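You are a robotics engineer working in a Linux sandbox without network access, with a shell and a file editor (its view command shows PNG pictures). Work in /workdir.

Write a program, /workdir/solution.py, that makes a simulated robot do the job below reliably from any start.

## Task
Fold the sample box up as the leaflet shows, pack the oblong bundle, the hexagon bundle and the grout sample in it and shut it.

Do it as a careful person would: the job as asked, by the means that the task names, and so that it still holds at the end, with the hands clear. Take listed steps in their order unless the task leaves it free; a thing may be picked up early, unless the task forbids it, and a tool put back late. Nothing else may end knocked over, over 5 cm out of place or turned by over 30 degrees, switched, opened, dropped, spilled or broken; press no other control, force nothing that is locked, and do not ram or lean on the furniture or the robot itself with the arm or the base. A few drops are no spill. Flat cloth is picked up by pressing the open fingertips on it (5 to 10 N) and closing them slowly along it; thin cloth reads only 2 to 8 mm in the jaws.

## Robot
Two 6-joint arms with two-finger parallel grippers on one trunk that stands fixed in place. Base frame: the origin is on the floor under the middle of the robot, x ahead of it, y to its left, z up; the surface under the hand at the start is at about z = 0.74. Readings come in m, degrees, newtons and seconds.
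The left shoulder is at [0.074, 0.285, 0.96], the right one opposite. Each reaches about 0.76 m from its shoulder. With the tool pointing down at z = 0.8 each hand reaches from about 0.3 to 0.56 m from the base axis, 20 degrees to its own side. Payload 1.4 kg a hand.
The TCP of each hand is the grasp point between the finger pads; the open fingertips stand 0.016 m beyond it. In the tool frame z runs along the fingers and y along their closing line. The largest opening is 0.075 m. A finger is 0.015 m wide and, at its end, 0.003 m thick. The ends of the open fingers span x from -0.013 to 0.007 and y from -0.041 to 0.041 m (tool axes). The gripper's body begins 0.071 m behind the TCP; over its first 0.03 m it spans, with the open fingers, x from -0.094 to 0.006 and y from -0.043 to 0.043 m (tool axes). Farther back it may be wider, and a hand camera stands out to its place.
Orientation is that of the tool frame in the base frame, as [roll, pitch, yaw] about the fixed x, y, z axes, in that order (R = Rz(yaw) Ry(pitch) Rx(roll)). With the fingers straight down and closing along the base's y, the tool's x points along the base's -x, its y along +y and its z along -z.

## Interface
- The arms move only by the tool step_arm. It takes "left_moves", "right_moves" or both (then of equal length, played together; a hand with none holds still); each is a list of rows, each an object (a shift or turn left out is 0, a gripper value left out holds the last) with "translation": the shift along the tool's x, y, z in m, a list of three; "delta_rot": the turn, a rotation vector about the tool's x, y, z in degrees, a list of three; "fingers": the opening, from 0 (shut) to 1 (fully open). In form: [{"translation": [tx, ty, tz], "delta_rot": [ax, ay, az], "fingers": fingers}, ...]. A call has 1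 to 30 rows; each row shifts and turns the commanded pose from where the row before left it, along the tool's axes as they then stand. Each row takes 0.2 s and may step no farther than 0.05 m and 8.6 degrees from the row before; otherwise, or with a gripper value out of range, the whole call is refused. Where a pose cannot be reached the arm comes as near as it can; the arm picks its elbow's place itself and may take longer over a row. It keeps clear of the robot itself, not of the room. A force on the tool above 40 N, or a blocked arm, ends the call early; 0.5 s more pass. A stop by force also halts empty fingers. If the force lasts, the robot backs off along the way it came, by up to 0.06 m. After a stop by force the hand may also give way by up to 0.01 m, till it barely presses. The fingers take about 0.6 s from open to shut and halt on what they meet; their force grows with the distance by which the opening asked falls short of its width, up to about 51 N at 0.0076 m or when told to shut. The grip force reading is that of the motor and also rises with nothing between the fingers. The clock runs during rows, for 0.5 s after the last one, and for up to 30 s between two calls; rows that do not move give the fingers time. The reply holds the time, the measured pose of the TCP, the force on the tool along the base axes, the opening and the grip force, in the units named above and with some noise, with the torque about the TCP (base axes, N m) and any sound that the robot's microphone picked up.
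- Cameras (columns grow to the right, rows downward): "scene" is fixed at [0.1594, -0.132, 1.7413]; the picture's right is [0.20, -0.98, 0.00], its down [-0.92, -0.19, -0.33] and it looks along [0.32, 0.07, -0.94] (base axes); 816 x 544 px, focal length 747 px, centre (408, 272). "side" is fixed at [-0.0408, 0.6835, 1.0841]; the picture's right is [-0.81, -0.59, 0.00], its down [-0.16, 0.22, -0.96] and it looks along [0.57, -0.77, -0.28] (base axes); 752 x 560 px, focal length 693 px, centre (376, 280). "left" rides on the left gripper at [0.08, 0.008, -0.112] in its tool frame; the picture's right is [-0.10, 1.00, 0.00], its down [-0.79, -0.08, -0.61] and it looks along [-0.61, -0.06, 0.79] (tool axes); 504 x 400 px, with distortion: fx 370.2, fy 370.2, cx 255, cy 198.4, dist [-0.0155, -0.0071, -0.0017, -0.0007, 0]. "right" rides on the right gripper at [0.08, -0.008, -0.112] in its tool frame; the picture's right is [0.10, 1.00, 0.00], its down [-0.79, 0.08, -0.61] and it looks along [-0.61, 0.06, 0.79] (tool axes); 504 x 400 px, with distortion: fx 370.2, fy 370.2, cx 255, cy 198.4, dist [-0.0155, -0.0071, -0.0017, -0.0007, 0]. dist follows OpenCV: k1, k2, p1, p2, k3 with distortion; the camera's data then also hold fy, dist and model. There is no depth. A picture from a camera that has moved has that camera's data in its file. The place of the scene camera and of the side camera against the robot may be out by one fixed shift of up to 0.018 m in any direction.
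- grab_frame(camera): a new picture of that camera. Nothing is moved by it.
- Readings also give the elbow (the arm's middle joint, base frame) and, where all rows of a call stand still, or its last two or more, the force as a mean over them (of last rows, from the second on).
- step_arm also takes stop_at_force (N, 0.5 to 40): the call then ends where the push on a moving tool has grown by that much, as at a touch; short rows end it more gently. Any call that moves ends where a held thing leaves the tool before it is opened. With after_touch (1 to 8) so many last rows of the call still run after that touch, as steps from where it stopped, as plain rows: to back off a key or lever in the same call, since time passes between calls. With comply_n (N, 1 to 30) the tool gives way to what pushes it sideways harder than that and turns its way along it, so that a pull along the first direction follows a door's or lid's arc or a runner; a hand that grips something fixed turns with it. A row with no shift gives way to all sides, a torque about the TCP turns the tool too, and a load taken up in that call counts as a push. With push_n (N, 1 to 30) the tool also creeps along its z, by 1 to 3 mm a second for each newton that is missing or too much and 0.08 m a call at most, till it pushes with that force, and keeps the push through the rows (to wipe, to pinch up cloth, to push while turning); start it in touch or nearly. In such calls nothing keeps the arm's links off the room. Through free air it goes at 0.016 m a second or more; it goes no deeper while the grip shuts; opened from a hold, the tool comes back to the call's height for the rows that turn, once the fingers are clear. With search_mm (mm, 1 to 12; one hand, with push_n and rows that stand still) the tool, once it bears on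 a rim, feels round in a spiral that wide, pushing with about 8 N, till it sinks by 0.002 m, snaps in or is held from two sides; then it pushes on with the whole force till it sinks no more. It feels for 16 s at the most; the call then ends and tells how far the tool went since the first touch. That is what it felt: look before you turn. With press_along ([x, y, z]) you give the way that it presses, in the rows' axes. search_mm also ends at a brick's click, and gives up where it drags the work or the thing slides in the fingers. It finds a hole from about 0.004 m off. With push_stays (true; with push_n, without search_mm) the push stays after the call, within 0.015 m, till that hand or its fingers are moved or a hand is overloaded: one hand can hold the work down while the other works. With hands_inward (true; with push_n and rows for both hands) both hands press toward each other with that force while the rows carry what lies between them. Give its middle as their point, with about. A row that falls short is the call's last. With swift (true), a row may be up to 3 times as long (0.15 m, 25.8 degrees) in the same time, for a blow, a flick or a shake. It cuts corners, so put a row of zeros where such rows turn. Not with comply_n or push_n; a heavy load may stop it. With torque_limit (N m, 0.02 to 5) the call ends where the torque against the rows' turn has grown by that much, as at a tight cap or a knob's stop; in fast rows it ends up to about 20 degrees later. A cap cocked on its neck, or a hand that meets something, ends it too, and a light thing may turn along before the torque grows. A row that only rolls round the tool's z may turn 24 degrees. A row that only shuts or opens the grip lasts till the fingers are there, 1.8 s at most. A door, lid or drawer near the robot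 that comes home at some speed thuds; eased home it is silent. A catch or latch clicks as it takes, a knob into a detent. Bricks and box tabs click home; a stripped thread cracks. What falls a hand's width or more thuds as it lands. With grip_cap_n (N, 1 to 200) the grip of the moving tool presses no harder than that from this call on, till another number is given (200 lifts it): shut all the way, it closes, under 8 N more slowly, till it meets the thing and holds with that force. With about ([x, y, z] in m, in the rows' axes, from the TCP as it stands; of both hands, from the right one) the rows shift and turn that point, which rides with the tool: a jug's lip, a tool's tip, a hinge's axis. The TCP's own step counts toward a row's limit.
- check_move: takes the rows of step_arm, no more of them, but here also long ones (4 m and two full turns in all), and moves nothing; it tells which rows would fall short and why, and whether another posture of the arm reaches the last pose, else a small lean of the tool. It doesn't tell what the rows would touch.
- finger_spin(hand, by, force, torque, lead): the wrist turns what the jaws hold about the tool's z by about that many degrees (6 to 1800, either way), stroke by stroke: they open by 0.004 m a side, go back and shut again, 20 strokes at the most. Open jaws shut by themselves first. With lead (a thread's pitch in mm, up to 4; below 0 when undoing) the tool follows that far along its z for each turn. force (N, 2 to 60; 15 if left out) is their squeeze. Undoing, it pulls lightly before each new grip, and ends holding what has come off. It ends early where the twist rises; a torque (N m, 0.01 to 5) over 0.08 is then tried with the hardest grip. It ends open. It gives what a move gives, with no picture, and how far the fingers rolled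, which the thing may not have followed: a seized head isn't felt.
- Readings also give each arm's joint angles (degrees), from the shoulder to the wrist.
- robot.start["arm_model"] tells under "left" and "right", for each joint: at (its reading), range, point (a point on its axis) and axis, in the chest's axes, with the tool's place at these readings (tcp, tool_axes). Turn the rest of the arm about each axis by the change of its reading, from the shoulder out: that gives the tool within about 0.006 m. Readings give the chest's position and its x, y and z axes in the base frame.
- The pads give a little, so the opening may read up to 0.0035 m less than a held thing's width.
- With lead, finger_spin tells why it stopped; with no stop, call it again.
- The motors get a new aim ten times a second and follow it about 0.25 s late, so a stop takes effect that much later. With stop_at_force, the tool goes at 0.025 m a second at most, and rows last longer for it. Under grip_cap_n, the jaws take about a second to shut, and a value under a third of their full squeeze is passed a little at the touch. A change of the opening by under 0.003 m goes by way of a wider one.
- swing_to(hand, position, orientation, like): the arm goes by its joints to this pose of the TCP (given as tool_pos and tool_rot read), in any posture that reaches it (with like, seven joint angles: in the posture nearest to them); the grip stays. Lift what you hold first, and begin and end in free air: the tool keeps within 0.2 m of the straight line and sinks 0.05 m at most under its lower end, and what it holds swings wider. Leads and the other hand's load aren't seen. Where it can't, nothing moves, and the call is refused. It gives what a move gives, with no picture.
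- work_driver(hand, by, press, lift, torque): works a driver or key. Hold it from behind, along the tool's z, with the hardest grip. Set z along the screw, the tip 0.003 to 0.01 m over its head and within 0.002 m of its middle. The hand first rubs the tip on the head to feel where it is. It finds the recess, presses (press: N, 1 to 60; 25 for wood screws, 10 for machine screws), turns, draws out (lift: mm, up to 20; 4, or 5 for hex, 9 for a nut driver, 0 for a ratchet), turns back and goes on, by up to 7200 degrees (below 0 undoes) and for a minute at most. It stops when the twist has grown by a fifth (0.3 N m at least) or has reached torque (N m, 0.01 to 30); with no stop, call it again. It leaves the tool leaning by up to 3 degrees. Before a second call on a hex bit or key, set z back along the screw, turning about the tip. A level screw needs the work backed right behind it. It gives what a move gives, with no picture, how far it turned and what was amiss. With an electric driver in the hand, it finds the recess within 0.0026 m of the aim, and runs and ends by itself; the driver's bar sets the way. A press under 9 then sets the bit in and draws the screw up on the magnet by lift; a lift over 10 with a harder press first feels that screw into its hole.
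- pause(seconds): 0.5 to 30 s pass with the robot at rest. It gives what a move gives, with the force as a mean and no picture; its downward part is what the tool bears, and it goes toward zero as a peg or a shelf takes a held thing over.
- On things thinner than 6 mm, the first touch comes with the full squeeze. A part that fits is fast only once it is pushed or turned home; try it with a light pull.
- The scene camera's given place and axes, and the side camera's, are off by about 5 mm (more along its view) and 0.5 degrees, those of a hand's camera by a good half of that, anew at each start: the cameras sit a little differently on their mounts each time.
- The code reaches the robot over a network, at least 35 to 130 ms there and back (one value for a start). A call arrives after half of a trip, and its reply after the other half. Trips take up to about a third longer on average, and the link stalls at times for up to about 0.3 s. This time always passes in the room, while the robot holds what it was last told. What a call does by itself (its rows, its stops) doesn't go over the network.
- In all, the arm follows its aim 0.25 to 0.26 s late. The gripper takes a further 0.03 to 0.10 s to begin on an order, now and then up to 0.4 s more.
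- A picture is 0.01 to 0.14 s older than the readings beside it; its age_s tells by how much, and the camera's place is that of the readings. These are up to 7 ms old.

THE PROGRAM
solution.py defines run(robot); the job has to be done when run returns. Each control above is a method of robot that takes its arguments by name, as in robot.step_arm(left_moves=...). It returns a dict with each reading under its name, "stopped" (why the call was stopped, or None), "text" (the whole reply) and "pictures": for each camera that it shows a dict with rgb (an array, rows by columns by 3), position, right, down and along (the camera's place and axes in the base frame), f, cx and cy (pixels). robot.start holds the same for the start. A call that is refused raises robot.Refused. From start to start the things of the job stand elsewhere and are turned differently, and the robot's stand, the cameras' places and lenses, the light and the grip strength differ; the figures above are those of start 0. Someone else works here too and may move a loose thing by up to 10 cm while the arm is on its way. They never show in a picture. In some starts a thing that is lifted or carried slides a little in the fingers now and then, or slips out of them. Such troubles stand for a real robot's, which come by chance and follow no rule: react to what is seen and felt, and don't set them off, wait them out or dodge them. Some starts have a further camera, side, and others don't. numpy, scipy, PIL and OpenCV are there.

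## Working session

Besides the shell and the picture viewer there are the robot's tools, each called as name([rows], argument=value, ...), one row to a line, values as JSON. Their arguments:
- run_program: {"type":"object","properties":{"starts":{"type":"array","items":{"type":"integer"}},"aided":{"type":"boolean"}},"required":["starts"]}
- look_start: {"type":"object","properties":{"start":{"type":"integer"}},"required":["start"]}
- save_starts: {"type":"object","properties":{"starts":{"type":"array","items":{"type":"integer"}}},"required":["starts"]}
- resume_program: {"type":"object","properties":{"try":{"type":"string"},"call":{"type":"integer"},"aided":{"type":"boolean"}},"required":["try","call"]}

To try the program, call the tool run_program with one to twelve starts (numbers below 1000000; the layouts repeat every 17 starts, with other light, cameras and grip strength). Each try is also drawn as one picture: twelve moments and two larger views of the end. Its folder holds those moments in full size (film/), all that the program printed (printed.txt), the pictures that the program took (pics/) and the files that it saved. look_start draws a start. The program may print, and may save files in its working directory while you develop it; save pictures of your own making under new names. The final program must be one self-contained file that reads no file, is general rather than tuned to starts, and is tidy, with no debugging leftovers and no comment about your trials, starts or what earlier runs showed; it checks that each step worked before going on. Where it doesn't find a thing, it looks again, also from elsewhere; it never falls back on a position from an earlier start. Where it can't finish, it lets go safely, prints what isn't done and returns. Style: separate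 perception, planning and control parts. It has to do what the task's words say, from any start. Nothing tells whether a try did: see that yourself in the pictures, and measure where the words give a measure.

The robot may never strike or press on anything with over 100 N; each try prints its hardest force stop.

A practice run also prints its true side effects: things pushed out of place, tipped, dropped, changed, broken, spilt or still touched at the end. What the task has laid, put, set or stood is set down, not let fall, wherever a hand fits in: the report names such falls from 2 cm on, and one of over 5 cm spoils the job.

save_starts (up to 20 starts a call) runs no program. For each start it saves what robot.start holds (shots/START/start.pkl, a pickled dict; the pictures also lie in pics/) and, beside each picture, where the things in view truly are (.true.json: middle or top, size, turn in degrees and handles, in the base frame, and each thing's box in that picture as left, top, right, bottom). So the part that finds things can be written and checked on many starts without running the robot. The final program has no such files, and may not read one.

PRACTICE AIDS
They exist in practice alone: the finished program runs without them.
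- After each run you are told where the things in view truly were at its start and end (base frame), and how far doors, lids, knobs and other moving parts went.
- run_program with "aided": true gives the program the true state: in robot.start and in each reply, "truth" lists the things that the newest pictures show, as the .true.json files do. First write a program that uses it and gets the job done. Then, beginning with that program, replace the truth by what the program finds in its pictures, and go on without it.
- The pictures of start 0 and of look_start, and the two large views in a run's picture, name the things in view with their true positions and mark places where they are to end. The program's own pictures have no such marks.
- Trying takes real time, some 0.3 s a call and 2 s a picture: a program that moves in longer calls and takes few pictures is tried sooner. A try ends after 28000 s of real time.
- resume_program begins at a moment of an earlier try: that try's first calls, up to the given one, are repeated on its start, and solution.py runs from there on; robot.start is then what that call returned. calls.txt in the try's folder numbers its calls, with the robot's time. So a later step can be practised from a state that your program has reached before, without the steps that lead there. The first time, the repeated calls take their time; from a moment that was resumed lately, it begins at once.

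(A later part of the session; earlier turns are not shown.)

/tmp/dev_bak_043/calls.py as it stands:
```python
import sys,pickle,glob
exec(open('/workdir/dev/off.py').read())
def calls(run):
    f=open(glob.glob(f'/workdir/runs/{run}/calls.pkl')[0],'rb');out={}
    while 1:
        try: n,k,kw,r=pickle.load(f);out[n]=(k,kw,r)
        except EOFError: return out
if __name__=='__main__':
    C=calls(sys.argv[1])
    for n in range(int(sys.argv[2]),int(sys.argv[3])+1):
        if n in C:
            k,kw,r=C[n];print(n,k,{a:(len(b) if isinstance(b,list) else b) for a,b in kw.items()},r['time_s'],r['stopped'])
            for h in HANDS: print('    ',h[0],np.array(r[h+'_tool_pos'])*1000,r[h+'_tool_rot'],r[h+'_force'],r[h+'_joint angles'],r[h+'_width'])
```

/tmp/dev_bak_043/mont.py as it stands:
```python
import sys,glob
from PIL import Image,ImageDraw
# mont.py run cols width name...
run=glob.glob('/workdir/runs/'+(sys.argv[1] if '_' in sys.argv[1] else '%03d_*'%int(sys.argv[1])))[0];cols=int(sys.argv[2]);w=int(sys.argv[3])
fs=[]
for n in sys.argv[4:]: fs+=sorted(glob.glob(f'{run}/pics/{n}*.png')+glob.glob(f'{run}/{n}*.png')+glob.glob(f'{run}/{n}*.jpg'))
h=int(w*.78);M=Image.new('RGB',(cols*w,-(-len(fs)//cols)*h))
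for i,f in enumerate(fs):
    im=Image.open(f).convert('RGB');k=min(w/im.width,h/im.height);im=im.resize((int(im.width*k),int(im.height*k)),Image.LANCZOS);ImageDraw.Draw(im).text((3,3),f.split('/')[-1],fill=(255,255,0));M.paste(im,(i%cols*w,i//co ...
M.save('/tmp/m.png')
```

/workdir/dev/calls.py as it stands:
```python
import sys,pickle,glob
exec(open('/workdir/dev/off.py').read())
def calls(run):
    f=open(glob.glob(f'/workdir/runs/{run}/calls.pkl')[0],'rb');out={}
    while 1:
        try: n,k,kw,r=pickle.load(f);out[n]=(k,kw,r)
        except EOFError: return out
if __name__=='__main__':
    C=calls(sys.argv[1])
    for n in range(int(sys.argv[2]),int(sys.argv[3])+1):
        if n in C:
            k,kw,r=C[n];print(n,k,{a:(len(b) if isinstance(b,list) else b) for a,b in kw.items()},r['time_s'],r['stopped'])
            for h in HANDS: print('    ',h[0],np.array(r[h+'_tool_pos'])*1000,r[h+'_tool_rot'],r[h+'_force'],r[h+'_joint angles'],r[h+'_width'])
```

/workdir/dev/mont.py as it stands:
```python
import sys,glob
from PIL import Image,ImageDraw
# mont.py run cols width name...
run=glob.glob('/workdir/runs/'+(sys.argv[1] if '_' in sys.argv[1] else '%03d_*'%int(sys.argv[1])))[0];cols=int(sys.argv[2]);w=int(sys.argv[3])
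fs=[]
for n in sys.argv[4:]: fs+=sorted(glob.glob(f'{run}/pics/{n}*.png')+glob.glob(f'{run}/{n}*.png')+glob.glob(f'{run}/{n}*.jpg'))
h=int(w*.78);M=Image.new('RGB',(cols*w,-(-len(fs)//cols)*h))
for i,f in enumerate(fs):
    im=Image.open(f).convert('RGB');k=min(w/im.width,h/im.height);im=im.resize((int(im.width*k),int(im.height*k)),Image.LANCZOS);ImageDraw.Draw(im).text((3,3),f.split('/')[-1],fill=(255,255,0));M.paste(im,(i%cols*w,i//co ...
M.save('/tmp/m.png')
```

```bash
cd /workdir; sed -n 286,462p dev/job.py
```

```text
        for nips in range(4):
            self.move(0.12, **{hand: stand(-3, OPEN, up=0.014)})
            self.rig.settle(hand)
            try:
                caught = nip(press)
            except Trouble as trouble:
                if "force" not in str(trouble):
                    raise
                caught, press = False, press - 4
            self.move(0.1, {"grip_cap_n": 200}, **{hand: stand(10, OPEN, up=0.035, asked=OPEN)})
            self.gripping.discard(hand)
            self.expect({"top": 4} if crease == "front" else {}, 2)
            self.expect({fold.panel: 9 + 7 * caught}, 11)
            self.belief.loosen("box", [2, 2, 0.7])
            self.look(hand, other(hand))
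            unsure = fold.panel in self.belief.unsure(5)
            if nips > 0 if unsure else not is_flat(self.belief.angles(), crease, 0.019 if crease == "front" else 0.013):
                break
        self.back_off(hand)
        self.review()

    def raise_edge(self, crease):
        self.arrange(crease, lambda scene: plan_lift(scene, crease)[0], 1.0)
        self.lift(crease)

    def take_hold(self, worker, holder, width=0.0):
        box = self.belief.box()
        self.travel({worker.hand: width, holder.hand: 0.0}, **{option.hand: box @ option.keys[0] for option in (worker, holder)})
        self.confirm(worker.hand, holder.hand)
        down = holder.keys[1]
        self.move(0.12, **{holder.hand: self.step(raised(down, 0.012)), worker.hand: self.step(worker.keys[0])})
        self.move(0.04, **{holder.hand: [self.step(raised(down, -0.003)), self.step(down, -HOLD_PRESS * Z)]})

    def stroke(self, speed, worker, holder, steps, lax=False):
        """The worker goes through these steps, or with lax as far as it can; the holder bears most of their sideways push."""
        ways = {worker.hand: steps}
        if holder:
            held = self.rig.hands[holder.hand].last
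            ways[holder.hand] = [Step(held.tool, step.force * [-0.75, -0.75, 0] + held.force[2] * Z) for step in steps]
        for _ in range(4):
            stop = self.rig.move(speed, **ways)
            if not stop or lax and "left the tool" not in stop:
                return
            if "left the tool" not in stop and "force on the tool" not in stop:
                break
            ways = {hand: way[-1:] for hand, way in ways.items()}
        raise Trouble("a move was stopped: " + stop)

    def drive(self, worker, holder, steps, along, stride=0.012, most=13.0, extra=NONE):
        """Work along the steps stride by stride, adding to their force whatever keeps the hand on its way."""
        hand, along = worker.hand, self.belief.box()[:3, :3] @ along
        points = np.array([apply(step.tool, step.at) for step in steps])
        moves = np.diff(points, axis=0)
        way = np.r_[0, np.cumsum(np.linalg.norm(moves, axis=1) + 1e-5)]
        goal, off, stays = 0.0, 0.0, 0
        for _ in range(int(2.5 * way[-1] / stride) + 6):
            goal = min(goal + max(stride - 1.5 * max(off - 0.003, 0), 0.2 * stride), way[-1])
            i = min(np.searchsorted(way, goal, "right") - 1, len(moves) - 1)
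            step = steps[i].toward(steps[i + 1], (goal - way[i]) / (way[i + 1] - way[i]))
            step.force = step.force + extra
            if np.linalg.norm(step.force) > most:
                if goal > 0.85 * way[-1]:
                    break
                raise Trouble("the card does not give")
            self.stroke(0.06, worker, holder, [step])
            miss = self.rig.miss(hand, step.at)
            miss -= along * np.clip(miss @ along, -0.01, 0.01)
            off, stays = np.linalg.norm(miss), stays + (goal == way[-1])
            self.trace(goal, way[-1], off, step, hand)
            if stays and off < 0.002 + 0.001 * stays:
                break
            extra = extra + 0.7 * self.rig.hands[hand].force_for(miss * max(1 - 0.0015 / off, 0))
            aside = extra - unit(moves[i] + 1e-9) * (unit(moves[i] + 1e-9) @ extra)
            extra = extra - aside * max(1 - 2.5 / (np.linalg.norm(aside) + 1e-9), 0)
        return self.rig.hands[hand].last, extra

    def come_beside(self, worker, holder, first, away):
        """Bring the worker down a little away from its first step, gently where the table is near."""
        outside = shifted(first.tool, self.belief.box()[:3, :3] @ away)
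        self.stroke(0.12, worker, holder, [Step(raised(outside, 0.014))])
        self.stroke(0.03, worker, holder, [Step(outside)])
        self.check("outside")
        self.stroke(0.05, worker, holder, [first])

    def sweep(self, fold, worker, holder, now, over, seconds, most):
        """Push the panel round to this angle, keep it there a while, and ease it back. Tells the angles it is left at."""
        axes, place, start = worker.keys[1][None, :3, :3], np.array([worker.made_of]), now[fold.crease]
        depth = min(fold.depth, fold.corner(now, 0.0)[2] - 0.001)
        states = fold.states(now, over, int((over - start) / 9) + 2)
        steps = [self.step(tool_poses(axes, fold.tips(axes, state, place, depth))[0], fold.push(state, start, fold.ramp(axes)[0]))
                 for state in states]
        steps[0].force = self.belief.box()[:3, :3] @ (-2.0 * fold.outward - 0.5 * Z)
        self.come_beside(worker, holder, steps[0], fold.berth(now)[0] * fold.outward)
        last, _ = self.drive(worker, holder, steps, fold.along, most=most)
        self.check("over")
        if seconds:
            self.rig.wait(seconds)
        rest = max(start, 0.58 * over - 7)
        eased = [i for i in range(len(states) - 2, -1, -1) if states[i + 1][fold.crease] > rest - 7]
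        self.stroke(0.08, worker, holder, [Step(steps[i].tool, unit(steps[i].force + 1e-9) * np.linalg.norm(last.force) *
                                                0.8 * (i - eased[-1]) / len(eased)) for i in eased])
        return {**now, fold.crease: rest}

    def let_go(self, worker, holder):
        if self.back_off(worker.hand) or self.back_off(holder.hand):
            self.back_off(*HANDS)
        self.belief.loosen("box", [3, 3, 1])

    def fold(self, crease, over, seconds, most=11.5):
        fold = FOLDS[crease]
        self.arrange(crease, lambda scene: folding_cost(scene, crease, over), 2.0)
        for _ in range(2):
            if is_flat(self.belief.angles(), crease):
                self.lift(crease)
                self.whim += is_flat(self.belief.angles(), crease)
        now = self.belief.angles()
        if is_flat(now, crease):
            raise Trouble("its edge did not come up")
        cost, worker, holder = plan_fold(self.asking(), crease, fold.states(now, over, 5))
        self.report(crease, cost, worker, holder)
        if worker is None:
            raise Trouble("no way to reach the " + crease)
        self.take_hold(worker, holder)
        now = self.belief.angles()
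        if fold.corner(now, 0.0)[2] < fold.depth + 0.004 and over > 90:
            now = self.sweep(fold, worker, holder, now, 62, 0, most)
        self.expect({crease: self.sweep(fold, worker, holder, now, over, seconds, most)[crease]}, 9)
        for name in fold.family[1:]:
            angle, spread = (-22, 14) if name.endswith(" ear") else (now[name], 8 if name == "inner" else 3.5)
            self.expect({name: angle}, spread)
        self.let_go(worker, holder)
        self.inspect()

    def turn_ear(self, ear):
        """Pinch an ear, turn it as far as the wrist goes, and leave its side upright."""
        self.arrange(ear, lambda scene: plan_ear(scene, ear)[0], 1.5)
        cost, worker, holder, lead, goal = plan_ear(self.asking(), ear)
        self.report(ear + " %d lead %d" % (goal, lead), cost, worker, holder)
        if worker is None:
            raise Trouble("no way to reach the " + ear)
        self.take_hold(worker, holder, ear_jaws(lead))
        (axes, spot), first = worker.made_of, self.belief.angle(ear) + lead
        self.shut_on(worker)
        held = lambda state, moment=0.0: self.step(pinching(axes, panel_frames(state)[ear], spot), moment * panel_frames(state)[ear][:3, 2])
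        self.stroke(0.12, worker, holder, [held(state, 1.0) for state in ear_states(ear, first, goal, 12)[1:]])
        self.check("turned")
        self.rig.wait(7)
        rest = {ear: 0.6 * goal - 1, PANELS[ear][0]: 90}
        self.stroke(0.12, worker, holder, [held({**rest, ear: (goal + rest[ear]) / 2}), held(rest)])
        self.check("back")
        self.open_off(worker.hand)
        self.expect({ear: rest[ear]}, 4)
        self.belief.loosen(PANELS[ear][0], 2)
        self.let_go(worker, holder)
        self.look(worker.hand, holder.hand)
        self.review()

    def lift_lid(self):
        """Pinch the flap and lift the lid by it, till the back wall's crease stays bent."""
        self.arrange("lid", lambda scene: plan_lid_lift(scene)[0], 1.6)
        cost, worker, holder = plan_lid_lift(self.asking())
        self.report("lid lift", cost, worker, holder)
        if worker is None:
            raise Trouble("no way to lift the lid")
        self.take_hold(worker, holder, JAWS)
        (axes, spot), states = worker.made_of, lifting_states(self.belief.angles(), 9)
        self.shut_on(worker)
        steps = [self.step(pinching(axes, panel_frames(state)["flap"], spot), 1.2 * panel_frames(state)["lid"][:3, 2]) for state in states]
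        self.stroke(0.1, worker, holder, steps[1:])
        self.check("lifted")
        self.rig.wait(2)
        self.stroke(0.1, worker, holder, [Step(step.tool) for step in steps[-2:2:-1]])
        self.open_off(worker.hand)
        self.expect({"back": 18, "lid": 2, "flap": self.belief.angle("flap")}, 5.5)
        self.let_go(worker, holder)
        self.inspect()
```

```bash
cd /workdir; cat dev/ls.sh; dev/ls.sh 045_start27 200 | head -90
```

```text
#!/bin/bash
/workdir/dev/lg.sh $1 $2 | grep -v -e SPOT -e ' pinched' -e ' turned' -e '[0-9] back ' -e taken -e ' put ' -e 'P [0-9]* carry' -e ' L '
P 0 survey 0.58 [79.72425155663514, 102.74118997846796, 66.36306968335504] 0.00 - | -
 >> 58 ["right OOR: row 3 (row 3: the arm would meet the robot's body; short by 0.009 m and 0.0 degrees)"]
moving the samples aside: a move was stopped: out of reach
DONE moving the samples aside 90 t=122 cpu=33
P 90 lift far 22 1.98 l 1.98 [74 -55 3] t7 a74 x98 | -
 103 rolled 0 l: w=47.7 [9 -3 8]
 114 rolled 0 l: w=48.4 [13 -3 9]
P 125 lift far 22 2.28 l 2.28 [74 -55 3] t7 a74 x98 | -
 138 rolled 0 l: w=48.6 [11 -3 8]
 149 rolled 0 l: w=47.8 [10 -1 9]
 160 rolled 0 l: w=47.5 [10 0 9]
 >> 172 ['stopped in row 7 (left hand): the arm was blocked']
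the far side: a move was stopped: stopped in row 7 (left hand): the arm was blocked
P 191 lift far 22 2.11 l 2.11 [74 -28 3] t7 a74 x98 | -
 >> 207 ['stopped in row 7 (left hand): the arm was blocked (hand on something outside)']
the far side: a move was stopped: stopped in row 7 (left hand): the arm was blocked (hand on something outside)
P 215 lift far 22 2.34 l 2.34 [74 -28 3] t7 a74 x98 | -
 >> 230 ['stopped in row 7 (left hand): the arm was blocked (hand on something outside)']
the far side: a move was stopped: stopped in row 7 (left hand): the arm was blocked (hand on something outside)
P 243 lift far 22 2.25 l 2.25 [74 -28 3] t7 a74 x98 | -
 >> 258 ['stopped in row 7 (left hand): the arm was blocked (hand on something outside)']
the far side: a move was stopped: stopped in row 7 (left hand): the arm was blocked (hand on something outside)
P 266 lift far 22 1.99 l 1.99 [74 -55 3] t7 a74 x98 | -
 >> 281 ['stopped in row 7 (left hand): the arm was blocked (hand on something outside)']
the far side: a move was stopped: stopped in row 7 (left hand): the arm was blocked (hand on something outside)
P 294 lift far 22 2.33 l 2.33 [74 -55 3] t7 a74 x98 | -
 >> 309 ['stopped in row 7 (left hand): the arm was blocked (hand on something outside)']
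the far side: a move was stopped: stopped in row 7 (left hand): the arm was blocked (hand on something outside)
DONE the far side 317 t=482 cpu=135
FAILURE the far side
```

```bash
cd /workdir; sed -n 1,400p runs/045_start27/log.txt | cut -c1-220 | sed -n 1,70p; ls runs/045_start27 | head -60 | tr '\n' ' '; cat dev/ctl.py
```

```text
PLAN 0 survey 0.58 [79.72425155663514, 102.74118997846796, 66.36306968335504] 0.00 - | -
  SPOT right o 0.35 [ 491. -239.] (array([ 6., -2.]), 11)
  SPOT right h 0.78 [ 319. -150.] (array([11., -2.]), 2)
  SPOT right g 0.09 [628. 237.] (array([381., 231.]), -56)
  SPOT scene o 0.07 [123. 307.] (array([-362.,  544.]), -29)
  SPOT scene g 0.69 [258.   1.] (array([11., -5.]), 2)
  SPOT left o 0.04 [950. -45.] (array([465., 192.]), 3)
  SPOT right o 0.74 [ 507. -231.] (array([22.,  6.]), -1)
PLAN 6 carry oblong bundle 0.56 - | -
11 LOOK lrs 91-0 0-0 124-1  box 10 -2 0 
  SPOT right o 0.67 [ 487. -242.] (array([ 2., -5.]), -1)
  CHECK 15 taken  0 r: w=50.8 miss=[-1. -2. -0.]
21 LOOK rls 0-0 91-0 124-1  box 10 -2 0 
  CHECK 29 put  0 r: w=50.8 miss=[-1. -2. -0.]
PLAN 30 carry hexagon bundle 0.81 - | -
35 LOOK lrs 92-0 19-0 122-1  box 7 -2 0 
  SPOT right h 0.82 [ 308. -147.] (array([0., 1.]), -2)
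  CHECK 41 taken  0 r: w=50.4 miss=[-2. -1.  0.]
47 LOOK rls 0-0 92-0 122-1  box 7 -2 0 
  CHECK 50 put  0 r: w=50.4 miss=[-0.  0.  0.]
PLAN 51 carry grout sample 1.75 - | -
56 LOOK lrs 91-0 44-0 104-1  box 5 0 0 
  SPOT right g 0.82 [251.   6.] (array([ 4., -0.]), 2)
  >> 58 ["right hand out of reach, approached as far as the arm can: row 3 (row 3: the arm would meet the robot's body; short by 0.009 m and 0.0 degrees)"]
moving the samples aside: a move was stopped: out of reach
66 LOOK lrs 88-0 137-1 134-2  box 2 0 -1 
  SPOT right g 0.29 [247.   5.] (array([-0., -1.]), 2)
  SPOT scene g 0.69 [248.   6.] (array([1., 0.]), 2)
PLAN 68 carry grout sample 1.73 - | -
74 LOOK lrs 84-0 50-0 101-1  box 2 -1 -1 
  SPOT right g 0.83 [246.   6.] (array([-1.,  0.]), 2)
  CHECK 78 taken  0 r: w=46.5 miss=[ 1.  1. -1.]
84 LOOK rls 10-0 95-0 118-1  box 2 -1 -1 
  CHECK 89 put  0 r: w=46.5 miss=[-2. -2. -0.]
DONE moving the samples aside 90 t=122 cpu=33
PLAN 90 lift far 22 1.98 l c=1.98 at=[ 74. -55.   3.] tilt=7 az=74 x=98 | -
95 LOOK rls 96-1 72-1 91-1  box 4 -3 -1 
98 LOOK ls 41-1 95-0  box 4 -4 -1 
  CHECK 103 rolled  0 l: w=47.7 miss=[ 9. -3.  8.]
108 LOOK lrs 44-1 80-1 78-0  box 5 -4 -1 far=4/0
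  CHECK 114 rolled  0 l: w=48.4 miss=[13. -3.  9.]
119 LOOK lrs 16-0 70-2 77-0  box 4 -5 -1 far=8/0~6
125 LOOK lrs 98-2 114-1 122-4  box 7 -4 -1 far=-1/0
PLAN 125 lift far 22 2.28 l c=2.28 at=[ 74. -55.   3.] tilt=7 az=74 x=98 | -
130 LOOK rls 98-1 73-1 93-1  box 8 -4 -1 
133 LOOK ls 41-1 97-0  box 8 -4 -1 
  CHECK 138 rolled  0 l: w=48.6 miss=[11. -3.  8.]
143 LOOK lrs 42-1 80-1 78-0  box 8 -5 -1 far=3/0
  CHECK 149 rolled  0 l: w=47.8 miss=[10. -1.  9.]
154 LOOK lrs 44-1 77-2 78-0  box 8 -5 -1 far=3/0
  CHECK 160 rolled  0 l: w=47.5 miss=[10.  0.  9.]
165 LOOK lrs 47-1 82-2 78-0  box 7 -5 -1 far=9/9
  >> 172 ['stopped in row 7 (left hand): the arm was blocked; the commanded pose is now the measured one']
the far side: a move was stopped: stopped in row 7 (left hand): the arm was blocked; the commanded pose is now the measured one
180 LOOK lrs 69-0 99-2 117-1  box 8 -4 -1 far=9/22 ffe=0/0~20 fbe=6/0
185 LOOK lrs 41-2 0-0 92-1  box 8 -4 -1 far=10/22 ffe=0/0~20 fbe=6/0
191 LOOK lrs 68-0 109-2 107-1  box 8 -6 -2 far=12/22 ffe=6/0 fbe=6/0
PLAN 191 lift far 22 2.11 l c=2.11 at=[ 74. -28.   3.] tilt=7 az=74 x=98 | -
197 LOOK rls 99-2 46-1 91-2  box 8 -6 -2 far=12/22 ffe=6/0 fbe=5/0
200 LOOK ls 34-0 88-1 * box 8 -5 -2 fbe=6/0
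  >> 207 ['stopped in row 7 (left hand): the arm was blocked (hand on something outside); the commanded pose is now the measured one']
the far side: a move was stopped: stopped in row 7 (left hand): the arm was blocked (hand on something outside); the commanded pose is now the measured one
215 LOOK lrs 98-0 120-2 121-4  box 8 -5 -2 far=6/10 ffe=-1/0 fbe=1/0
PLAN 215 lift far 22 2.34 l c=2.34 at=[ 74. -28.   3.] tilt=7 az=74 x=98 | -
220 LOOK rls 103-2 50-1 92-2  box 8 -5 -2 ffe=1/0
223 LOOK ls 28-1 91-1  box 8 -5 -2 
  >> 230 ['stopped in row 7 (left hand): the arm was blocked (hand on something outside); the commanded pose is now the measured one']
the far side: a move was stopped: stopped in row 7 (left hand): the arm was blocked (hand on something outside); the commanded pose is now the measured one
238 LOOK lrs 65-1 107-2 116-2  box 8 -5 -1 far=10/23 ffe=-0/0~20 fbe=9/0
243 LOOK lrs 73-2 11-0 96-1  box 8 -6 -1 far=11/23 ffe=-7/0 fbe=8/0
calls.pkl calls.txt film film.png log.txt o0011_left.jpg o0011_right.jpg o0011_scene.jpg o0021_left.jpg o0021_right.jpg o0021_scene.jpg o0035_left.jpg o0035_right.jpg o0035_scene.jpg o0047_left.jpg o0047_right.jpg o0047_scene.jpg o0056_left.jpg o0056_right.jpg o0056_scene.jpg o0066_left.jpg o0066_right.jpg o0066_scene.jpg o0074_left.jpg o0074_right.jpg o0074_scene.jpg o0084_left.jpg o0084_right.jpg o0084_scene.jpg o0095_left.jpg o0095_right.jpg o0095_scene.jpg o0098_left.jpg o0098_scene.jpg o0108_left.jpg o0108_right.jpg o0108_scene.jpg o0119_left.jpg o0119_right.jpg o0119_scene.jpg o0125_left.jpg o0125_right.jpg o0125_scene.jpg o0130_left.jpg o0130_right.jpg o0130_scene.jpg o0133_left.jpg o0133_scene.jpg o0143_left.jpg o0143_right.jpg o0143_scene.jpg o0154_left.jpg o0154_right.jpg o0154_scene.jpg o0165_left.jpg o0165_right.jpg o0165_scene.jpg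 o0180_left.jpg o0180_right.jpg o0180_scene.jpg 

# ----------------------------------------------------------------------------- control

FRICTION_LAG = np.array([0.3, 0.8, 0.6, 0.6, 0.5, 0.5])


def as_row(change, fingers):
    return {"translation": change[:3, 3].tolist(), "delta_rot": rotvec(change[:3, :3]).tolist(), "fingers": fingers}


class Step:
    """A true pose for the tool, the force it is to exert there (at a point given in tool axes) and its opening."""

    def __init__(self, tool, force=(0, 0, 0), at=(0, 0, TIP), fingers=None):
        self.tool, self.force, self.at, self.fingers = tool, np.array(force, float), np.array(at, float), fingers

    def rows_to(self, other, speed):
        way = np.linalg.norm(other.tool[:3, 3] - self.tool[:3, 3])
        angle = np.linalg.norm(rotvec(self.tool[:3, :3].T @ other.tool[:3, :3]))
        way = max(way, 0 if None in (self.fingers, other.fingers) else abs(self.fingers - other.fingers) * OPEN / 2)
        return max(way / (0.2 * speed), angle / min(8.0, 2.5 + 40 * speed), np.linalg.norm(other.force - self.force) / 5, 1)

    def toward(self, other, share):
        mix = lambda a, b: a + (b - a) * share
        fingers = other.fingers if None in (self.fingers, other.fingers) else mix(self.fingers, other.fingers)
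        return Step(blend(self.tool, other.tool, share), mix(self.force, other.force), mix(self.at, other.at), fingers)


class Hand:
    """One arm: turns true poses into commands, making up for its joints' offsets, friction and softness."""

    def __init__(self, name, arm, reading):
        self.name, self.arm = name, arm
        self.read(reading)
        self.command, self.aimed, self.way = self.reading, self.joints, np.zeros(6)
        self.lag = np.array([-FRICTION_LAG, FRICTION_LAG])
        self.trim = np.zeros(6)
        self.last, self.asked = None, 1.0

    def read(self, reply):
        angles = Rot.from_euler("xyz", reply[self.name + "_tool_rot"], degrees=True)
        self.reading = pose(angles.as_matrix(), reply[self.name + "_tool_pos"])
        self.joints = self.arm.inverse(self.reading)[0][0]
        self.width, self.squeeze = reply[self.name + "_width"], reply[self.name + "_finger_force"]
        self.force, self.posture = np.array(reply[self.name + "_force"]), list(reply[self.name + "_joint angles"])

    def load(self, joints, step):
        """The joints' deflection (degrees) that exerts the step's force."""
        points, axes = self.arm.axes(joints)
        return np.cross(axes, apply(step.tool, step.at) - points) @ step.force / STIFFNESS

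    def force_for(self, shift):
        """The force that would bend the arm so far at the last step's point."""
        points, axes = self.arm.axes(self.joints)
        levers = np.cross(axes, apply(self.last.tool, self.last.at) - points)
        return np.linalg.solve(levers.T / np.degrees(STIFFNESS) @ levers + 0.0003 * np.eye(3), shift)

    def row(self, step, error):
        true = self.arm.inverse(step.tool)[0][0]
        joints = true - error
        change = joints - self.aimed
        self.way = np.clip(self.way + change / 0.15, -1, 1)
        self.trim *= np.exp(-np.abs(change) / 3)
        self.aimed, self.last = joints, step
        lead = self.lag[0] + (self.lag[1] - self.lag[0]) * (self.way + 1) / 2
        limits = self.arm.range
        goal = np.clip(joints + lead + self.trim + self.load(true, step), limits[:, 0] + 0.3, limits[:, 1] - 0.3)
        return self.arm.forward(goal)


class Rig:
    """The robot with what it believes: moves both arms along true poses and takes pictures."""

    def __init__(self, robot):
        self.robot, start = robot, robot.start
        chest = pose(np.array(start["chest axes"]).T, start["chest position"])
        self.hands = {h: Hand(h, Arm(start["arm_model"][h], chest), start) for h in HANDS}
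        self.casts = dict.fromkeys(("scene", *HANDS), (-1, None))
        mounts = {h: inv(self.hands[h].reading) @ View(h, start["pictures"][h]).given for h in HANDS}
        self.belief = Belief({h: self.hands[h].arm for h in HANDS}, mounts)
        self.clicks, self.bumps, self.unsure = 0, 0, set()

    def tool(self, name):
        hand = self.hands[name]
        return hand.arm.forward(hand.joints + self.belief.joint_error(name))

    def view(self, camera, picture=None):
        picture = picture or self.robot.grab_frame(camera=camera)["pictures"][camera]
        if self.casts[camera][0] < 12000:
            self.casts[camera] = max(self.casts[camera], View(camera, picture).cast(), key=lambda cast: cast[0])
        view = View(camera, picture, cast=self.casts[camera][1])
        if camera in HANDS:
            view.joints = self.hands[camera].arm.inverse(view.given @ inv(self.belief.mounts[camera]))[0][0]
        return view

    def _fill(self, ways, speed):
        """Steps at the rows' pace, blended between the given ones; a shorter way waits at its end."""
        before = {name: self.hands[name].last or Step(self.tool(name)) for name in ways}
        steps = {name: [] for name in ways}
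        for k in range(max(map(len, ways.values()))):
            after = {name: way[min(k, len(way) - 1)] for name, way in ways.items()}
            count = int(np.ceil(max(before[name].rows_to(after[name], speed) for name in ways) - 1e-6))
            for name in ways:
                steps[name] += [before[name].toward(after[name], (i + 1) / count) for i in range(count)]
            before = after
        return steps

    def move(self, speed=0.15, options=None, **ways):
        """Move one hand or both through their steps. Tells why the move was stopped, if it was."""
        steps = self._fill({name: [s if isinstance(s, Step) else Step(s) for s in (way if isinstance(way, list) else [way])]
                            for name, way in ways.items()}, speed)
        goals, before = {}, {name: self.hands[name].joints for name in steps}
        for name, way in steps.items():
            hand, error = self.hands[name], self.belief.joint_error(name)
            goals[name] = [(hand.row(step, error), step.fingers) for step in way]
        stop = self._send(goals, options or {})
        for name in steps:
            self.belief.arm_moved(name, float(np.exp(-np.abs(self.hands[name].joints - before[name]).max() / 40)))
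        return stop

    def _send(self, goals, options):
        rows = {name: [] for name in goals}
        for goal in zip(*goals.values()):
            deltas = [inv(self.hands[name].command) @ T for name, (T, _) in zip(goals, goal)]
            parts = int(max(max(np.linalg.norm(D[:3, 3]) / 0.049, np.linalg.norm(rotvec(D[:3, :3])) / 8.5) for D in deltas)) + 1
            for name, (T, fingers) in zip(goals, goal):
                hand = self.hands[name]
                origin = hand.command
                if fingers is not None and (abs(fingers - hand.asked) * OPEN > 0.0031 or fingers in (0, 1)):
                    hand.asked = float(0 if fingers < 0.042 else 1 if fingers > 0.958 else fingers)
                for i in range(parts):
                    target = blend(origin, T, (i + 1) / parts)
                    D, hand.command = inv(hand.command) @ target, target
                    rows[name].append(as_row(D, hand.asked))
        for first in range(0, len(next(iter(rows.values()))), 30):
            reply = self.robot.step_arm(**{n + "_moves": r[first:first + 30] for n, r in rows.items()}, **options)
            self.note(reply)
            if reply["stopped"] or "out of reach" in reply["text"]:
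                self.unsure = set(HANDS) - set(goals if "is now the measured one" in reply["text"] else ())
                self.regain()
                self.bumps += not reply["stopped"]
                return reply["stopped"] or "out of reach"
        return None

    def objects_to(self, ways, lead=0):
        """Whether the robot would cut these ways short to keep clear of itself; with lead, so many rows get it there first."""
        rows = {}
        for name, way in ways.items():
            hand, picks = self.hands[name], np.unique(np.linspace(0, len(way) - 1, 28 - lead).astype(int))
            joints = hand.arm.inverse(np.array(way)[picks])[0] - self.belief.joint_error(name)
            poses = [hand.command] + [hand.arm.forward(q) for q in (*np.linspace(hand.aimed, joints[0], lead + 1)[1:], *joints)]
            rows[name + "_moves"] = [as_row(inv(A) @ B, hand.asked) for A, B in zip(poses, poses[1:])]
        try:
            short = re.findall(r"fall short: row ([\d, ]+)", self.robot.check_move(**rows)["text"])
        except self.robot.Refused:
            return not lead
        return any(int(row) > lead for row in re.findall(r"\d+", " ".join(short)))

    def wait(self, seconds):
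        self.note(self.robot.pause(seconds=seconds))

    def note(self, reply):
        self.clicks += sum(line.count("click") for line in reply["text"].splitlines() if line.startswith("heard"))
        for hand in self.hands.values():
            hand.read(reply)

    def regain(self):
        """After a call that was cut short, make the measured poses the commanded ones, where the robot hasn't done so."""
        for hand in self.hands.values():
            hand.command = hand.reading
        for name, hand in self.hands.items():
            if name in self.unsure:
                angles = Rot.from_matrix(hand.command[:3, :3]).as_euler("xyz", degrees=True).tolist()
                try:
                    self.note(self.robot.swing_to(hand=name, position=hand.command[:3, 3].tolist(), orientation=angles, like=hand.posture))
                    self.unsure.discard(name)
                except self.robot.Refused as refusal:
                    print("the %s arm's command is uncertain: %s" % (name, refusal))
            hand.aimed, hand.way, hand.trim, hand.last = hand.joints, np.zeros(6), np.zeros(6), Step(self.tool(name))

    def learn_friction(self, name):
        """After a free move: what each joint still lacks tells its friction in the direction it came from."""
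        hand = self.hands[name]
        lack = np.clip(hand.aimed - hand.joints + hand.trim, -0.6, 0.6)
        hand.lag += 0.3 * lack * np.array([hand.way < -0.99, hand.way > 0.99])
        hand.trim -= 0.3 * lack * (np.abs(hand.way) > 0.99)

    def miss(self, name, point=(0, 0, TIP)):
        return apply(self.hands[name].last.tool, point) - apply(self.tool(name), point)

    def settle(self, *names, within=0.0015, tries=3):
        """Nudge the joints that rest off their aim until the fingertips are where they were sent."""
        for _ in range(tries):
            goals = {}
            for name in names:
                if np.linalg.norm(self.miss(name)) > within:
                    hand, error = self.hands[name], self.belief.joint_error(name)
                    hand.row(hand.last, error)
                    lack = hand.aimed - hand.joints
                    lack = np.clip(lack, -1, 1) * (np.abs(lack) > 0.08)
                    same = np.sign(lack) * hand.way > 0.5
                    hand.trim += np.where(same, lack, 0.3 * lack)
                    hand.way = np.where(same | (lack == 0), hand.way, np.clip(hand.way + 1.4 * np.sign(lack), -1, 1))
                    goals[name] = [(hand.row(hand.last, error), None)]
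            if not goals:
                return
            self._send(goals, {})
```

```bash
cd /workdir; sed -n 530,545p dev/plan.py; cat dev/sim.py dev/off.py dev/wload.py; ls runs | grep -E 'start(10|27|44)$'
```

```text
    apart = shifted(against, 0.014 * Y)
    checks = [(0, None, ()), (0, None, ()), (0, None, ("back", "lid", "near back ear", "far back ear", "near wing", "far wing"))]
    stops = options(lowered, np.stack([raised(apart, 0.05), apart, against], 1), checks, (tilt_of(axes) / 60) ** 2, place, count=60)
    return best_pair(scene, workers, stops, lambda worker, holder: 25 * abs(holder.made_of - worker.made_of[1]))


def shutting_cost(scene):
    return plan_raise(scene)[0] + plan_tuck(scene.but(angles={**scene.angles, **RAISED}))[0]


LATCHED = {"front": 89.5, "top": 89, "inner": 90}
ROLL_LEAN, ROLL_REACH, RAIL = 22, 0.03, np.array([-0.09, 0, -0.07])
PRESSING = ((65, 14, 12), (80, 18, 13), (90, 22, 14), (90, 45, 15), (90, 68, 17))
# The creases' angles, the hand's lean, the slack of its outer finger, and how far the inner one has slid on.
TUCKING = (((89, 85, 20), 22, 0.014, 0), ((89, 85, 36), 22, 0.006, 0.15), ((89, 84, 50), 20, 0.001, 0.37),
           ((90, 83, 62), 14, 0, 0.63), ((90, 82, 74), 8, 0, 0.85), ((90, 81, 88), 2, 0, 1), ((90, 80, 98), 0, 0, 1))
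# offline walk through all steps: python3 dev/sim.py layouts...
exec(open('/workdir/dev/off.py').read())
import time
def fold_cost(c,over):
    def f(sc):
        l=plan_lift(sc,c)[0] if sc.angles[c]<5 else 0
        return l+plan_fold(sc,c,FOLDS[c].states({**sc.angles,c:max(14,sc.angles[c])},over,5))[0] if np.isfinite(l) else l
    return f
def walk(s):
    sc=scene0(s);out=[];t0=time.time()
    def park(n):
        c,pick,put=plan_parking(sc,n)
        if pick: sc.things[n]=sc.box@put.made_of
        out.append('park %s %.1f %s'%(n[0],c,pick and (pick.hand[0],round(tilt_of(pick.keys[1])),*(sc.things[n][:2,3]*100).round().astype(int).tolist())))
    for n in sorted(ITEMS,key=lambda n:np.linalg.norm(sc.things[n][:2,3]-WORK_MIDDLE)):
        if np.linalg.norm(sc.things[n][:2,3]-WORK_MIDDLE)<.36: park(n)
    def do(w,f,good,**after):
        st=plan_stand(sc,w,f,good);tag=''
        if st is not None:
            g=standing(st)[0];tag='@%d,%d,%d%s'%(st[0]*100+.5,round(st[1]*100),st[2],'' if plan_slide(sc,g)[1] else '!2legs');sc.box=g
            for n in sc.things:
                if n in packed: sc.things[n]=g@packed[n]
        out.append('%s %.1f%s'%(''.join(x[0] for x in w.split()) if ' ' in w else w,f(sc),tag));sc.angles.update({k.replace('_',' '):v for k,v in after.items()})
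    packed={}
    for c in sorted(('near','far'),key=lambda c:fold_cost(c,162)(sc)): do(c,fold_cost(c,162),2,**{c:87})
    for e in ('near front ear','far front ear','near back ear','far back ear'): do(e,lambda sc:plan_ear(sc,e)[0],1.5,**{e:85})
    do('front',fold_cost('front',72),2,front=33,top=7,inner=12)
    do('roll',lambda sc:plan_roll(sc)[0],1,front=90,top=81,inner=98)
    for c in ('far wing','near wing'): do(c,fold_cost(c,162),2,**{c:98})
    do("flap",fold_cost("flap",112),2,flap=60)
    do('lid',lambda sc:plan_lid_lift(sc)[0],1.6,back=16,lid=2)
    do('back',fold_cost('back',92),2,back=48,lid=5)
    for n in ITEMS:
        c,pick,put=plan_packing(sc,n)
        if c>2.5: park(n);c,pick,put=plan_packing(sc,n)
        out.append('pack %s %.1f'%(n[0],c))
        if pick: sc.things[n]=sc.box@put.made_of;packed[n]=put.made_of
    do("shut",shutting_cost,1.8,**RAISED);do("shut",lambda sc:plan_tuck(sc)[0],2.0)
    print(s,'%ds'%(time.time()-t0),'; '.join(out),flush=True)
if __name__=='__main__':
    for s in sys.argv[1:]: walk(int(s))
import sys,glob,pickle;sys.path.insert(0,'/workdir/dev')
from util import *
for f in('kin','model','shape','see','track','place','plan','ctl'): exec(open(f'/workdir/dev/{f}.py').read())
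np.set_printoptions(precision=1,suppress=True,linewidth=200)
class R_:pass
def rig0(s):
    r=R_();r.start=start(s if s<57 else s%17);return Rig(r)
def load(run,n,cam='*'):
    f=glob.glob(f'/workdir/runs/{run:03d}_*/v{n:03d}_{cam}.pkl')[0];d=pickle.load(open(f,'rb'));v=d['view']
    G=v['given'];view=View(v['name'],dict(rgb=v['rgb'],right=G[:3,0],down=G[:3,1],along=G[:3,2],position=G[:3,3],f=v['f'],fy=v['focal'][1],cx=v['centre'][0]+.5,cy=v['centre'][1]+.5,dist=v['dist']),v['joints'])
    return view,d
SITES=pickle.load(open('/workdir/dev/sites.pkl','rb'))
def scene0(s,at=None,free=False,**angles):
    rig=rig0(s);T=truth(s);t=T['sample box'];at=at or (*t['centre'][:2],t['yaw'])
    table,leaf=SITES[s%17];things={k:pose(turn(Z,T[k]['yaw']),T[k]['centre']) for k in ITEMS}
    if free: table=(pose(p=(1,-.6,TABLE)),np.array([.9,1.6]));leaf=pose(p=(1.2,0,TABLE));things={}
    return Scene({h:rig.hands[h].arm for h in HANDS},np.array(rig.robot.start['pictures']['scene']['position']),table,leaf,things,pose(turn(Z,at[2]),[at[0],at[1],TABLE]),{**dict.fromkeys(CREASES,0.0),**{k.replace('_',' '):v for k,v in angles.items()}})
def say(o):
    if o is None: return '-'
    R=o.keys[1][:3,:3];return f"{o.hand[0]} c={o.cost:.2f} at={np.round(np.array(o.made_of[1] if isinstance(o.made_of,tuple) else o.made_of)*1000)} tilt={tilt_of(R):.0f} az={np.degrees(np.arctan2(-R[1,2],-R[0,2])):.0f} x={np.degrees(np.arctan2(R[1,0],R[0,0])):.0f}"
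import gzip
exec(open('/workdir/dev/off.py').read())
def wload(run,n):
    W=pickle.load(gzip.open(f'/workdir/runs/{run}/w{n:04d}.pkl.gz'));views=[]
    for v in W['views']:
        G=v['given'];V=View(v['name'],dict(rgb=v['rgb'],right=G[:3,0],down=G[:3,1],along=G[:3,2],position=G[:3,3],f=v['f'],fy=v['focal'][1],cx=v['centre'][0]+.5,cy=v['centre'][1]+.5,dist=v['dist']),v['joints'],v['cast'] if isinstance(v['cast'],tuple) else (v['cast'],1.0))
        V.kind,V.table=np.float32(v['kind']),v['table'];views.append(V)
    B=rig0(int(run.split('start')[1])).belief;B.mounts=W['mounts'];B.locked=W['locked'];B.mean,B.cov=[x.copy() for x in W['after']]
    return B,views,W
042_start10
045_start27
```

```bash
cd /workdir; python3 dev/mont.py 045_start27 3 560 o0098_left o0098_scene o0108_left o0165_left o0180_scene o0200_left; python3 dev/calls.py 045_start27 96 104 | cut -c1-260; python3 dev/calls.py 045_start27 201 208 | cut -c1-260; cat dev/tips.py; python3 dev/tips.py 045_start27 96 104 l
```

```text
96 step_arm {'left_moves': 3} 138.9 None
     l [482.9 185.6 772.8] [-175.9, 5.4, 102.6] [-1.9, 1.4, -0.1] [17.6, 53.4, 0.0, 73.9, 53.4, 83.3, -60.1] 0.075
     r [ 410.9  -48.1 1064.4] [134.4, -52.4, 143.6] [2.3, -0.2, 0.6] [12.8, 19.5, 0.0, 93.5, 44.2, 27.6, 86.6] 0.0746
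99 step_arm {'left_moves': 1} 141.0 None
     l [483.9 189.6 772.5] [-175.9, 5.3, 102.7] [-2.6, -0.2, 0.5] [17.1, 53.5, 0.0, 73.9, 53.5, 83.4, -60.4] 0.075
     r [ 410.8  -48.1 1064.4] [134.4, -52.4, 143.6] [2.3, -0.8, -0.4] [12.8, 19.4, 0.0, 93.5, 44.2, 27.6, 86.6] 0.0746
100 step_arm {'left_moves': 1} 141.9 None
     l [485.8 188.2 769.8] [-175.9, 5.0, 102.8] [-1.8, 0.6, 0.8] [17.2, 54.4, 0.0, 72.9, 53.7, 83.6, -60.2] 0.075
     r [ 410.8  -48.1 1064.4] [134.4, -52.4, 143.5] [2.4, 0.2, 0.4] [12.8, 19.4, 0.0, 93.5, 44.2, 27.6, 86.6] 0.0746
101 step_arm {'left_moves': 9} 144.4 None
     l [483.8 188.  754.7] [-175.9, 4.8, 102.7] [4.1, -0.2, 24.3] [17.4, 55.7, 0.0, 74.2, 51.2, 83.8, -60.1] 0.075
     r [ 410.9  -48.1 1064.3] [134.4, -52.4, 143.5] [1.7, 0.7, 0.2] [12.8, 19.4, 0.0, 93.5, 44.2, 27.6, 86.6] 0.0746
102 step_arm {'left_moves': 6, 'grip_cap_n': 13.2} 146.3 None
     l [480.  187.9 754. ] [-175.7, 4.9, 102.8] [2.4, 1.0, 26.6] [17.5, 55.2, 0.0, 75.4, 50.7, 83.6, -59.9] 0.0689
     r [ 410.9  -48.1 1064.3] [134.4, -52.4, 143.5] [1.4, -0.3, 0.3] [12.8, 19.4, 0.0, 93.5, 44.2, 27.6, 86.6] 0.0746
103 step_arm {'left_moves': 7} 148.4 None
     l [459.  186.9 761.5] [154.1, 8.6, 98.6] [1.1, -0.8, 17.0] [23.7, 34.3, 0.0, 120.4, -1.1, 96.9, -57.3] 0.0477
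     r [ 410.9  -48.2 1064.3] [134.4, -52.5, 143.5] [1.2, 0.1, 0.0] [12.8, 19.4, 0.0, 93.6, 44.2, 27.6, 86.6] 0.0746
104 step_arm {'left_moves': 5, 'grip_cap_n': 200} 150.0 None
     l [473.6 188.3 773.3] [151.7, 8.6, 98.7] [0.5, -1.1, -1.3] [23.2, 33.8, 0.0, 118.7, -1.0, 98.0, -57.9] 0.075
     r [ 410.8  -48.2 1064.4] [134.4, -52.5, 143.5] [1.4, -0.2, 0.1] [12.8, 19.4, 0.0, 93.6, 44.2, 27.6, 86.6] 0.0746
201 step_arm {'left_moves': 1} 293.4 None
     l [465.1 214.8 766. ] [-172.6, 4.3, 102.7] [-3.6, 0.8, 1.4] [14.4, 52.2, 0.0, 78.6, 54.0, 82.8, -63.4] 0.0747
     r [ 406.6  -50.7 1061.7] [133.7, -52.6, 145.1] [2.6, -0.4, 0.7] [12.5, 19.7, 0.0, 93.9, 45.6, 26.7, 84.2] 0.0746
202 step_arm {'left_moves': 1} 294.2 None
     l [467.2 216.3 766.1] [-173.0, 4.2, 102.7] [0.4, -0.5, 2.3] [14.3, 52.1, 0.0, 78.6, 53.6, 83.1, -63.6] 0.0746
     r [ 406.6  -50.7 1061.7] [133.7, -52.6, 145.1] [1.4, 0.3, 1.6] [12.5, 19.7, 0.0, 93.9, 45.6, 26.7, 84.2] 0.0746
203 step_arm {'left_moves': 1} 295.1 None
     l [468.3 214.9 766.6] [-173.3, 4.4, 102.5] [3.7, -0.3, -0.3] [14.4, 52.0, 0.0, 78.7, 53.3, 83.1, -63.6] 0.0746
     r [ 406.6  -50.8 1061.7] [133.7, -52.6, 145.1] [2.5, -0.3, -0.1] [12.5, 19.7, 0.0, 93.9, 45.6, 26.7, 84.2] 0.0746
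204 step_arm {'left_moves': 1} 295.9 None
     l [475.8 213.9 771.1] [-175.3, 5.3, 102.2] [2.5, -0.1, -1.3] [14.3, 51.1, 0.0, 79.1, 51.7, 83.2, -63.8] 0.0747
     r [ 406.5  -50.8 1061.7] [133.7, -52.6, 145.1] [1.6, -0.1, -0.2] [12.5, 19.7, 0.0, 93.9, 45.6, 26.7, 84.2] 0.0746
205 step_arm {'left_moves': 9} 298.4 None
     l [475.7 215.1 755.9] [-176.3, 4.5, 101.4] [-3.8, -2.3, 25.9] [14.7, 52.2, 0.0, 80.8, 48.4, 84.3, -64.1] 0.0745
     r [ 406.5  -50.9 1061.7] [133.7, -52.6, 145.1] [1.8, 0.4, 0.5] [12.5, 19.7, 0.0, 93.9, 45.6, 26.7, 84.2] 0.0746
206 step_arm {'left_moves': 6, 'grip_cap_n': 13.2} 300.3 None
     l [476.1 215.8 754.8] [-177.2, 4.5, 101.2] [-2.0, 0.0, 28.6] [14.7, 51.7, 0.0, 82.0, 46.9, 84.7, -64.2] 0.0573
     r [ 406.5  -51.  1061.7] [133.8, -52.6, 145.1] [1.0, -0.4, -0.3] [12.5, 19.6, 0.0, 93.9, 45.6, 26.7, 84.2] 0.0746
207 step_arm {'left_moves': 7} 302.9 stopped in row 7 (left hand): the arm was blocked (hand on something outside); the commanded pose is now the measured one
     l [468.3 213.6 767.7] [150.4, 9.0, 96.6] [0.4, 0.6, 0.1] [19.5, 32.2, 0.0, 124.8, -7.5, 95.4, -63.0] 0.0477
     r [ 406.2  -50.5 1061.4] [133.8, -52.7, 145.1] [0.1, 0.4, 0.7] [12.6, 19.7, 0.0, 94.0, 45.5, 26.7, 84.2] 0.0746
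208 swing_to {'hand': 'right', 'position': 3, 'orientation': 3, 'like': 7} 303.7 None
     l [463.8 214.7 765.2] [151.6, 8.6, 96.7] [0.4, 0.2, 0.0] [19.5, 32.2, 0.0, 124.8, -6.2, 95.3, -63.0] 0.0477
     r [ 406.1  -50.3 1061.4] [133.8, -52.7, 145.2] [0.3, -0.1, 0.2] [12.6, 19.7, 0.0, 94.0, 45.5, 26.7, 84.2] 0.0746
# tips.py run a b hand : fingertips in the believed box frame
import sys,gzip,glob,pickle,re
exec(open('/workdir/dev/calls.py').read().split("if __name__")[0])
run,a,b,h=sys.argv[1],int(sys.argv[2]),int(sys.argv[3]),{'l':'left','r':'right'}[sys.argv[4]]
S=int(run.split('start')[1]);C=calls(run)
fs=sorted(glob.glob(f'/workdir/runs/{run}/w*.pkl.gz'))
rig=rig0(S if S<17 else 0);B=rig.belief
for n in range(a,b+1):
    f=[f for f in fs if int(f[-11:-7])<n][-1];W=pickle.load(gzip.open(f));B.mean=W['after'][0]
    if n in C:
        k,kw,r=C[n];H=rig.hands[h];H.read(r);T=inv(B.box())@rig.tool(h)
        print(n,k[:4],*[(1000*apply(T,[0,s*H.width/2,TIP])).round().astype(int) for s in (-1,1)],'w%.0f'%(1000*H.width),'F',(B.box()[:3,:3].T@H.force).round())
96 step [ 73 -56  19] [147 -46  16] w75 F [-2.  2. -0.]
99 step [ 73 -54  20] [147 -44  16] w75 F [-3. -0.  0.]
100 step [ 75 -55  17] [149 -45  13] w75 F [-2.  1.  1.]
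101 step [ 73 -55   2] [147 -45  -2] w75 F [ 4. -0. 24.]
102 step [ 72 -55   1] [140 -45  -3] w69 F [ 2.  1. 27.]
103 step [ 70 -53   0] [112 -46  22] w48 F [ 1. -1. 17.]
104 step [ 74 -54   5] [138 -44  41] w75 F [ 0. -1. -1.]
```

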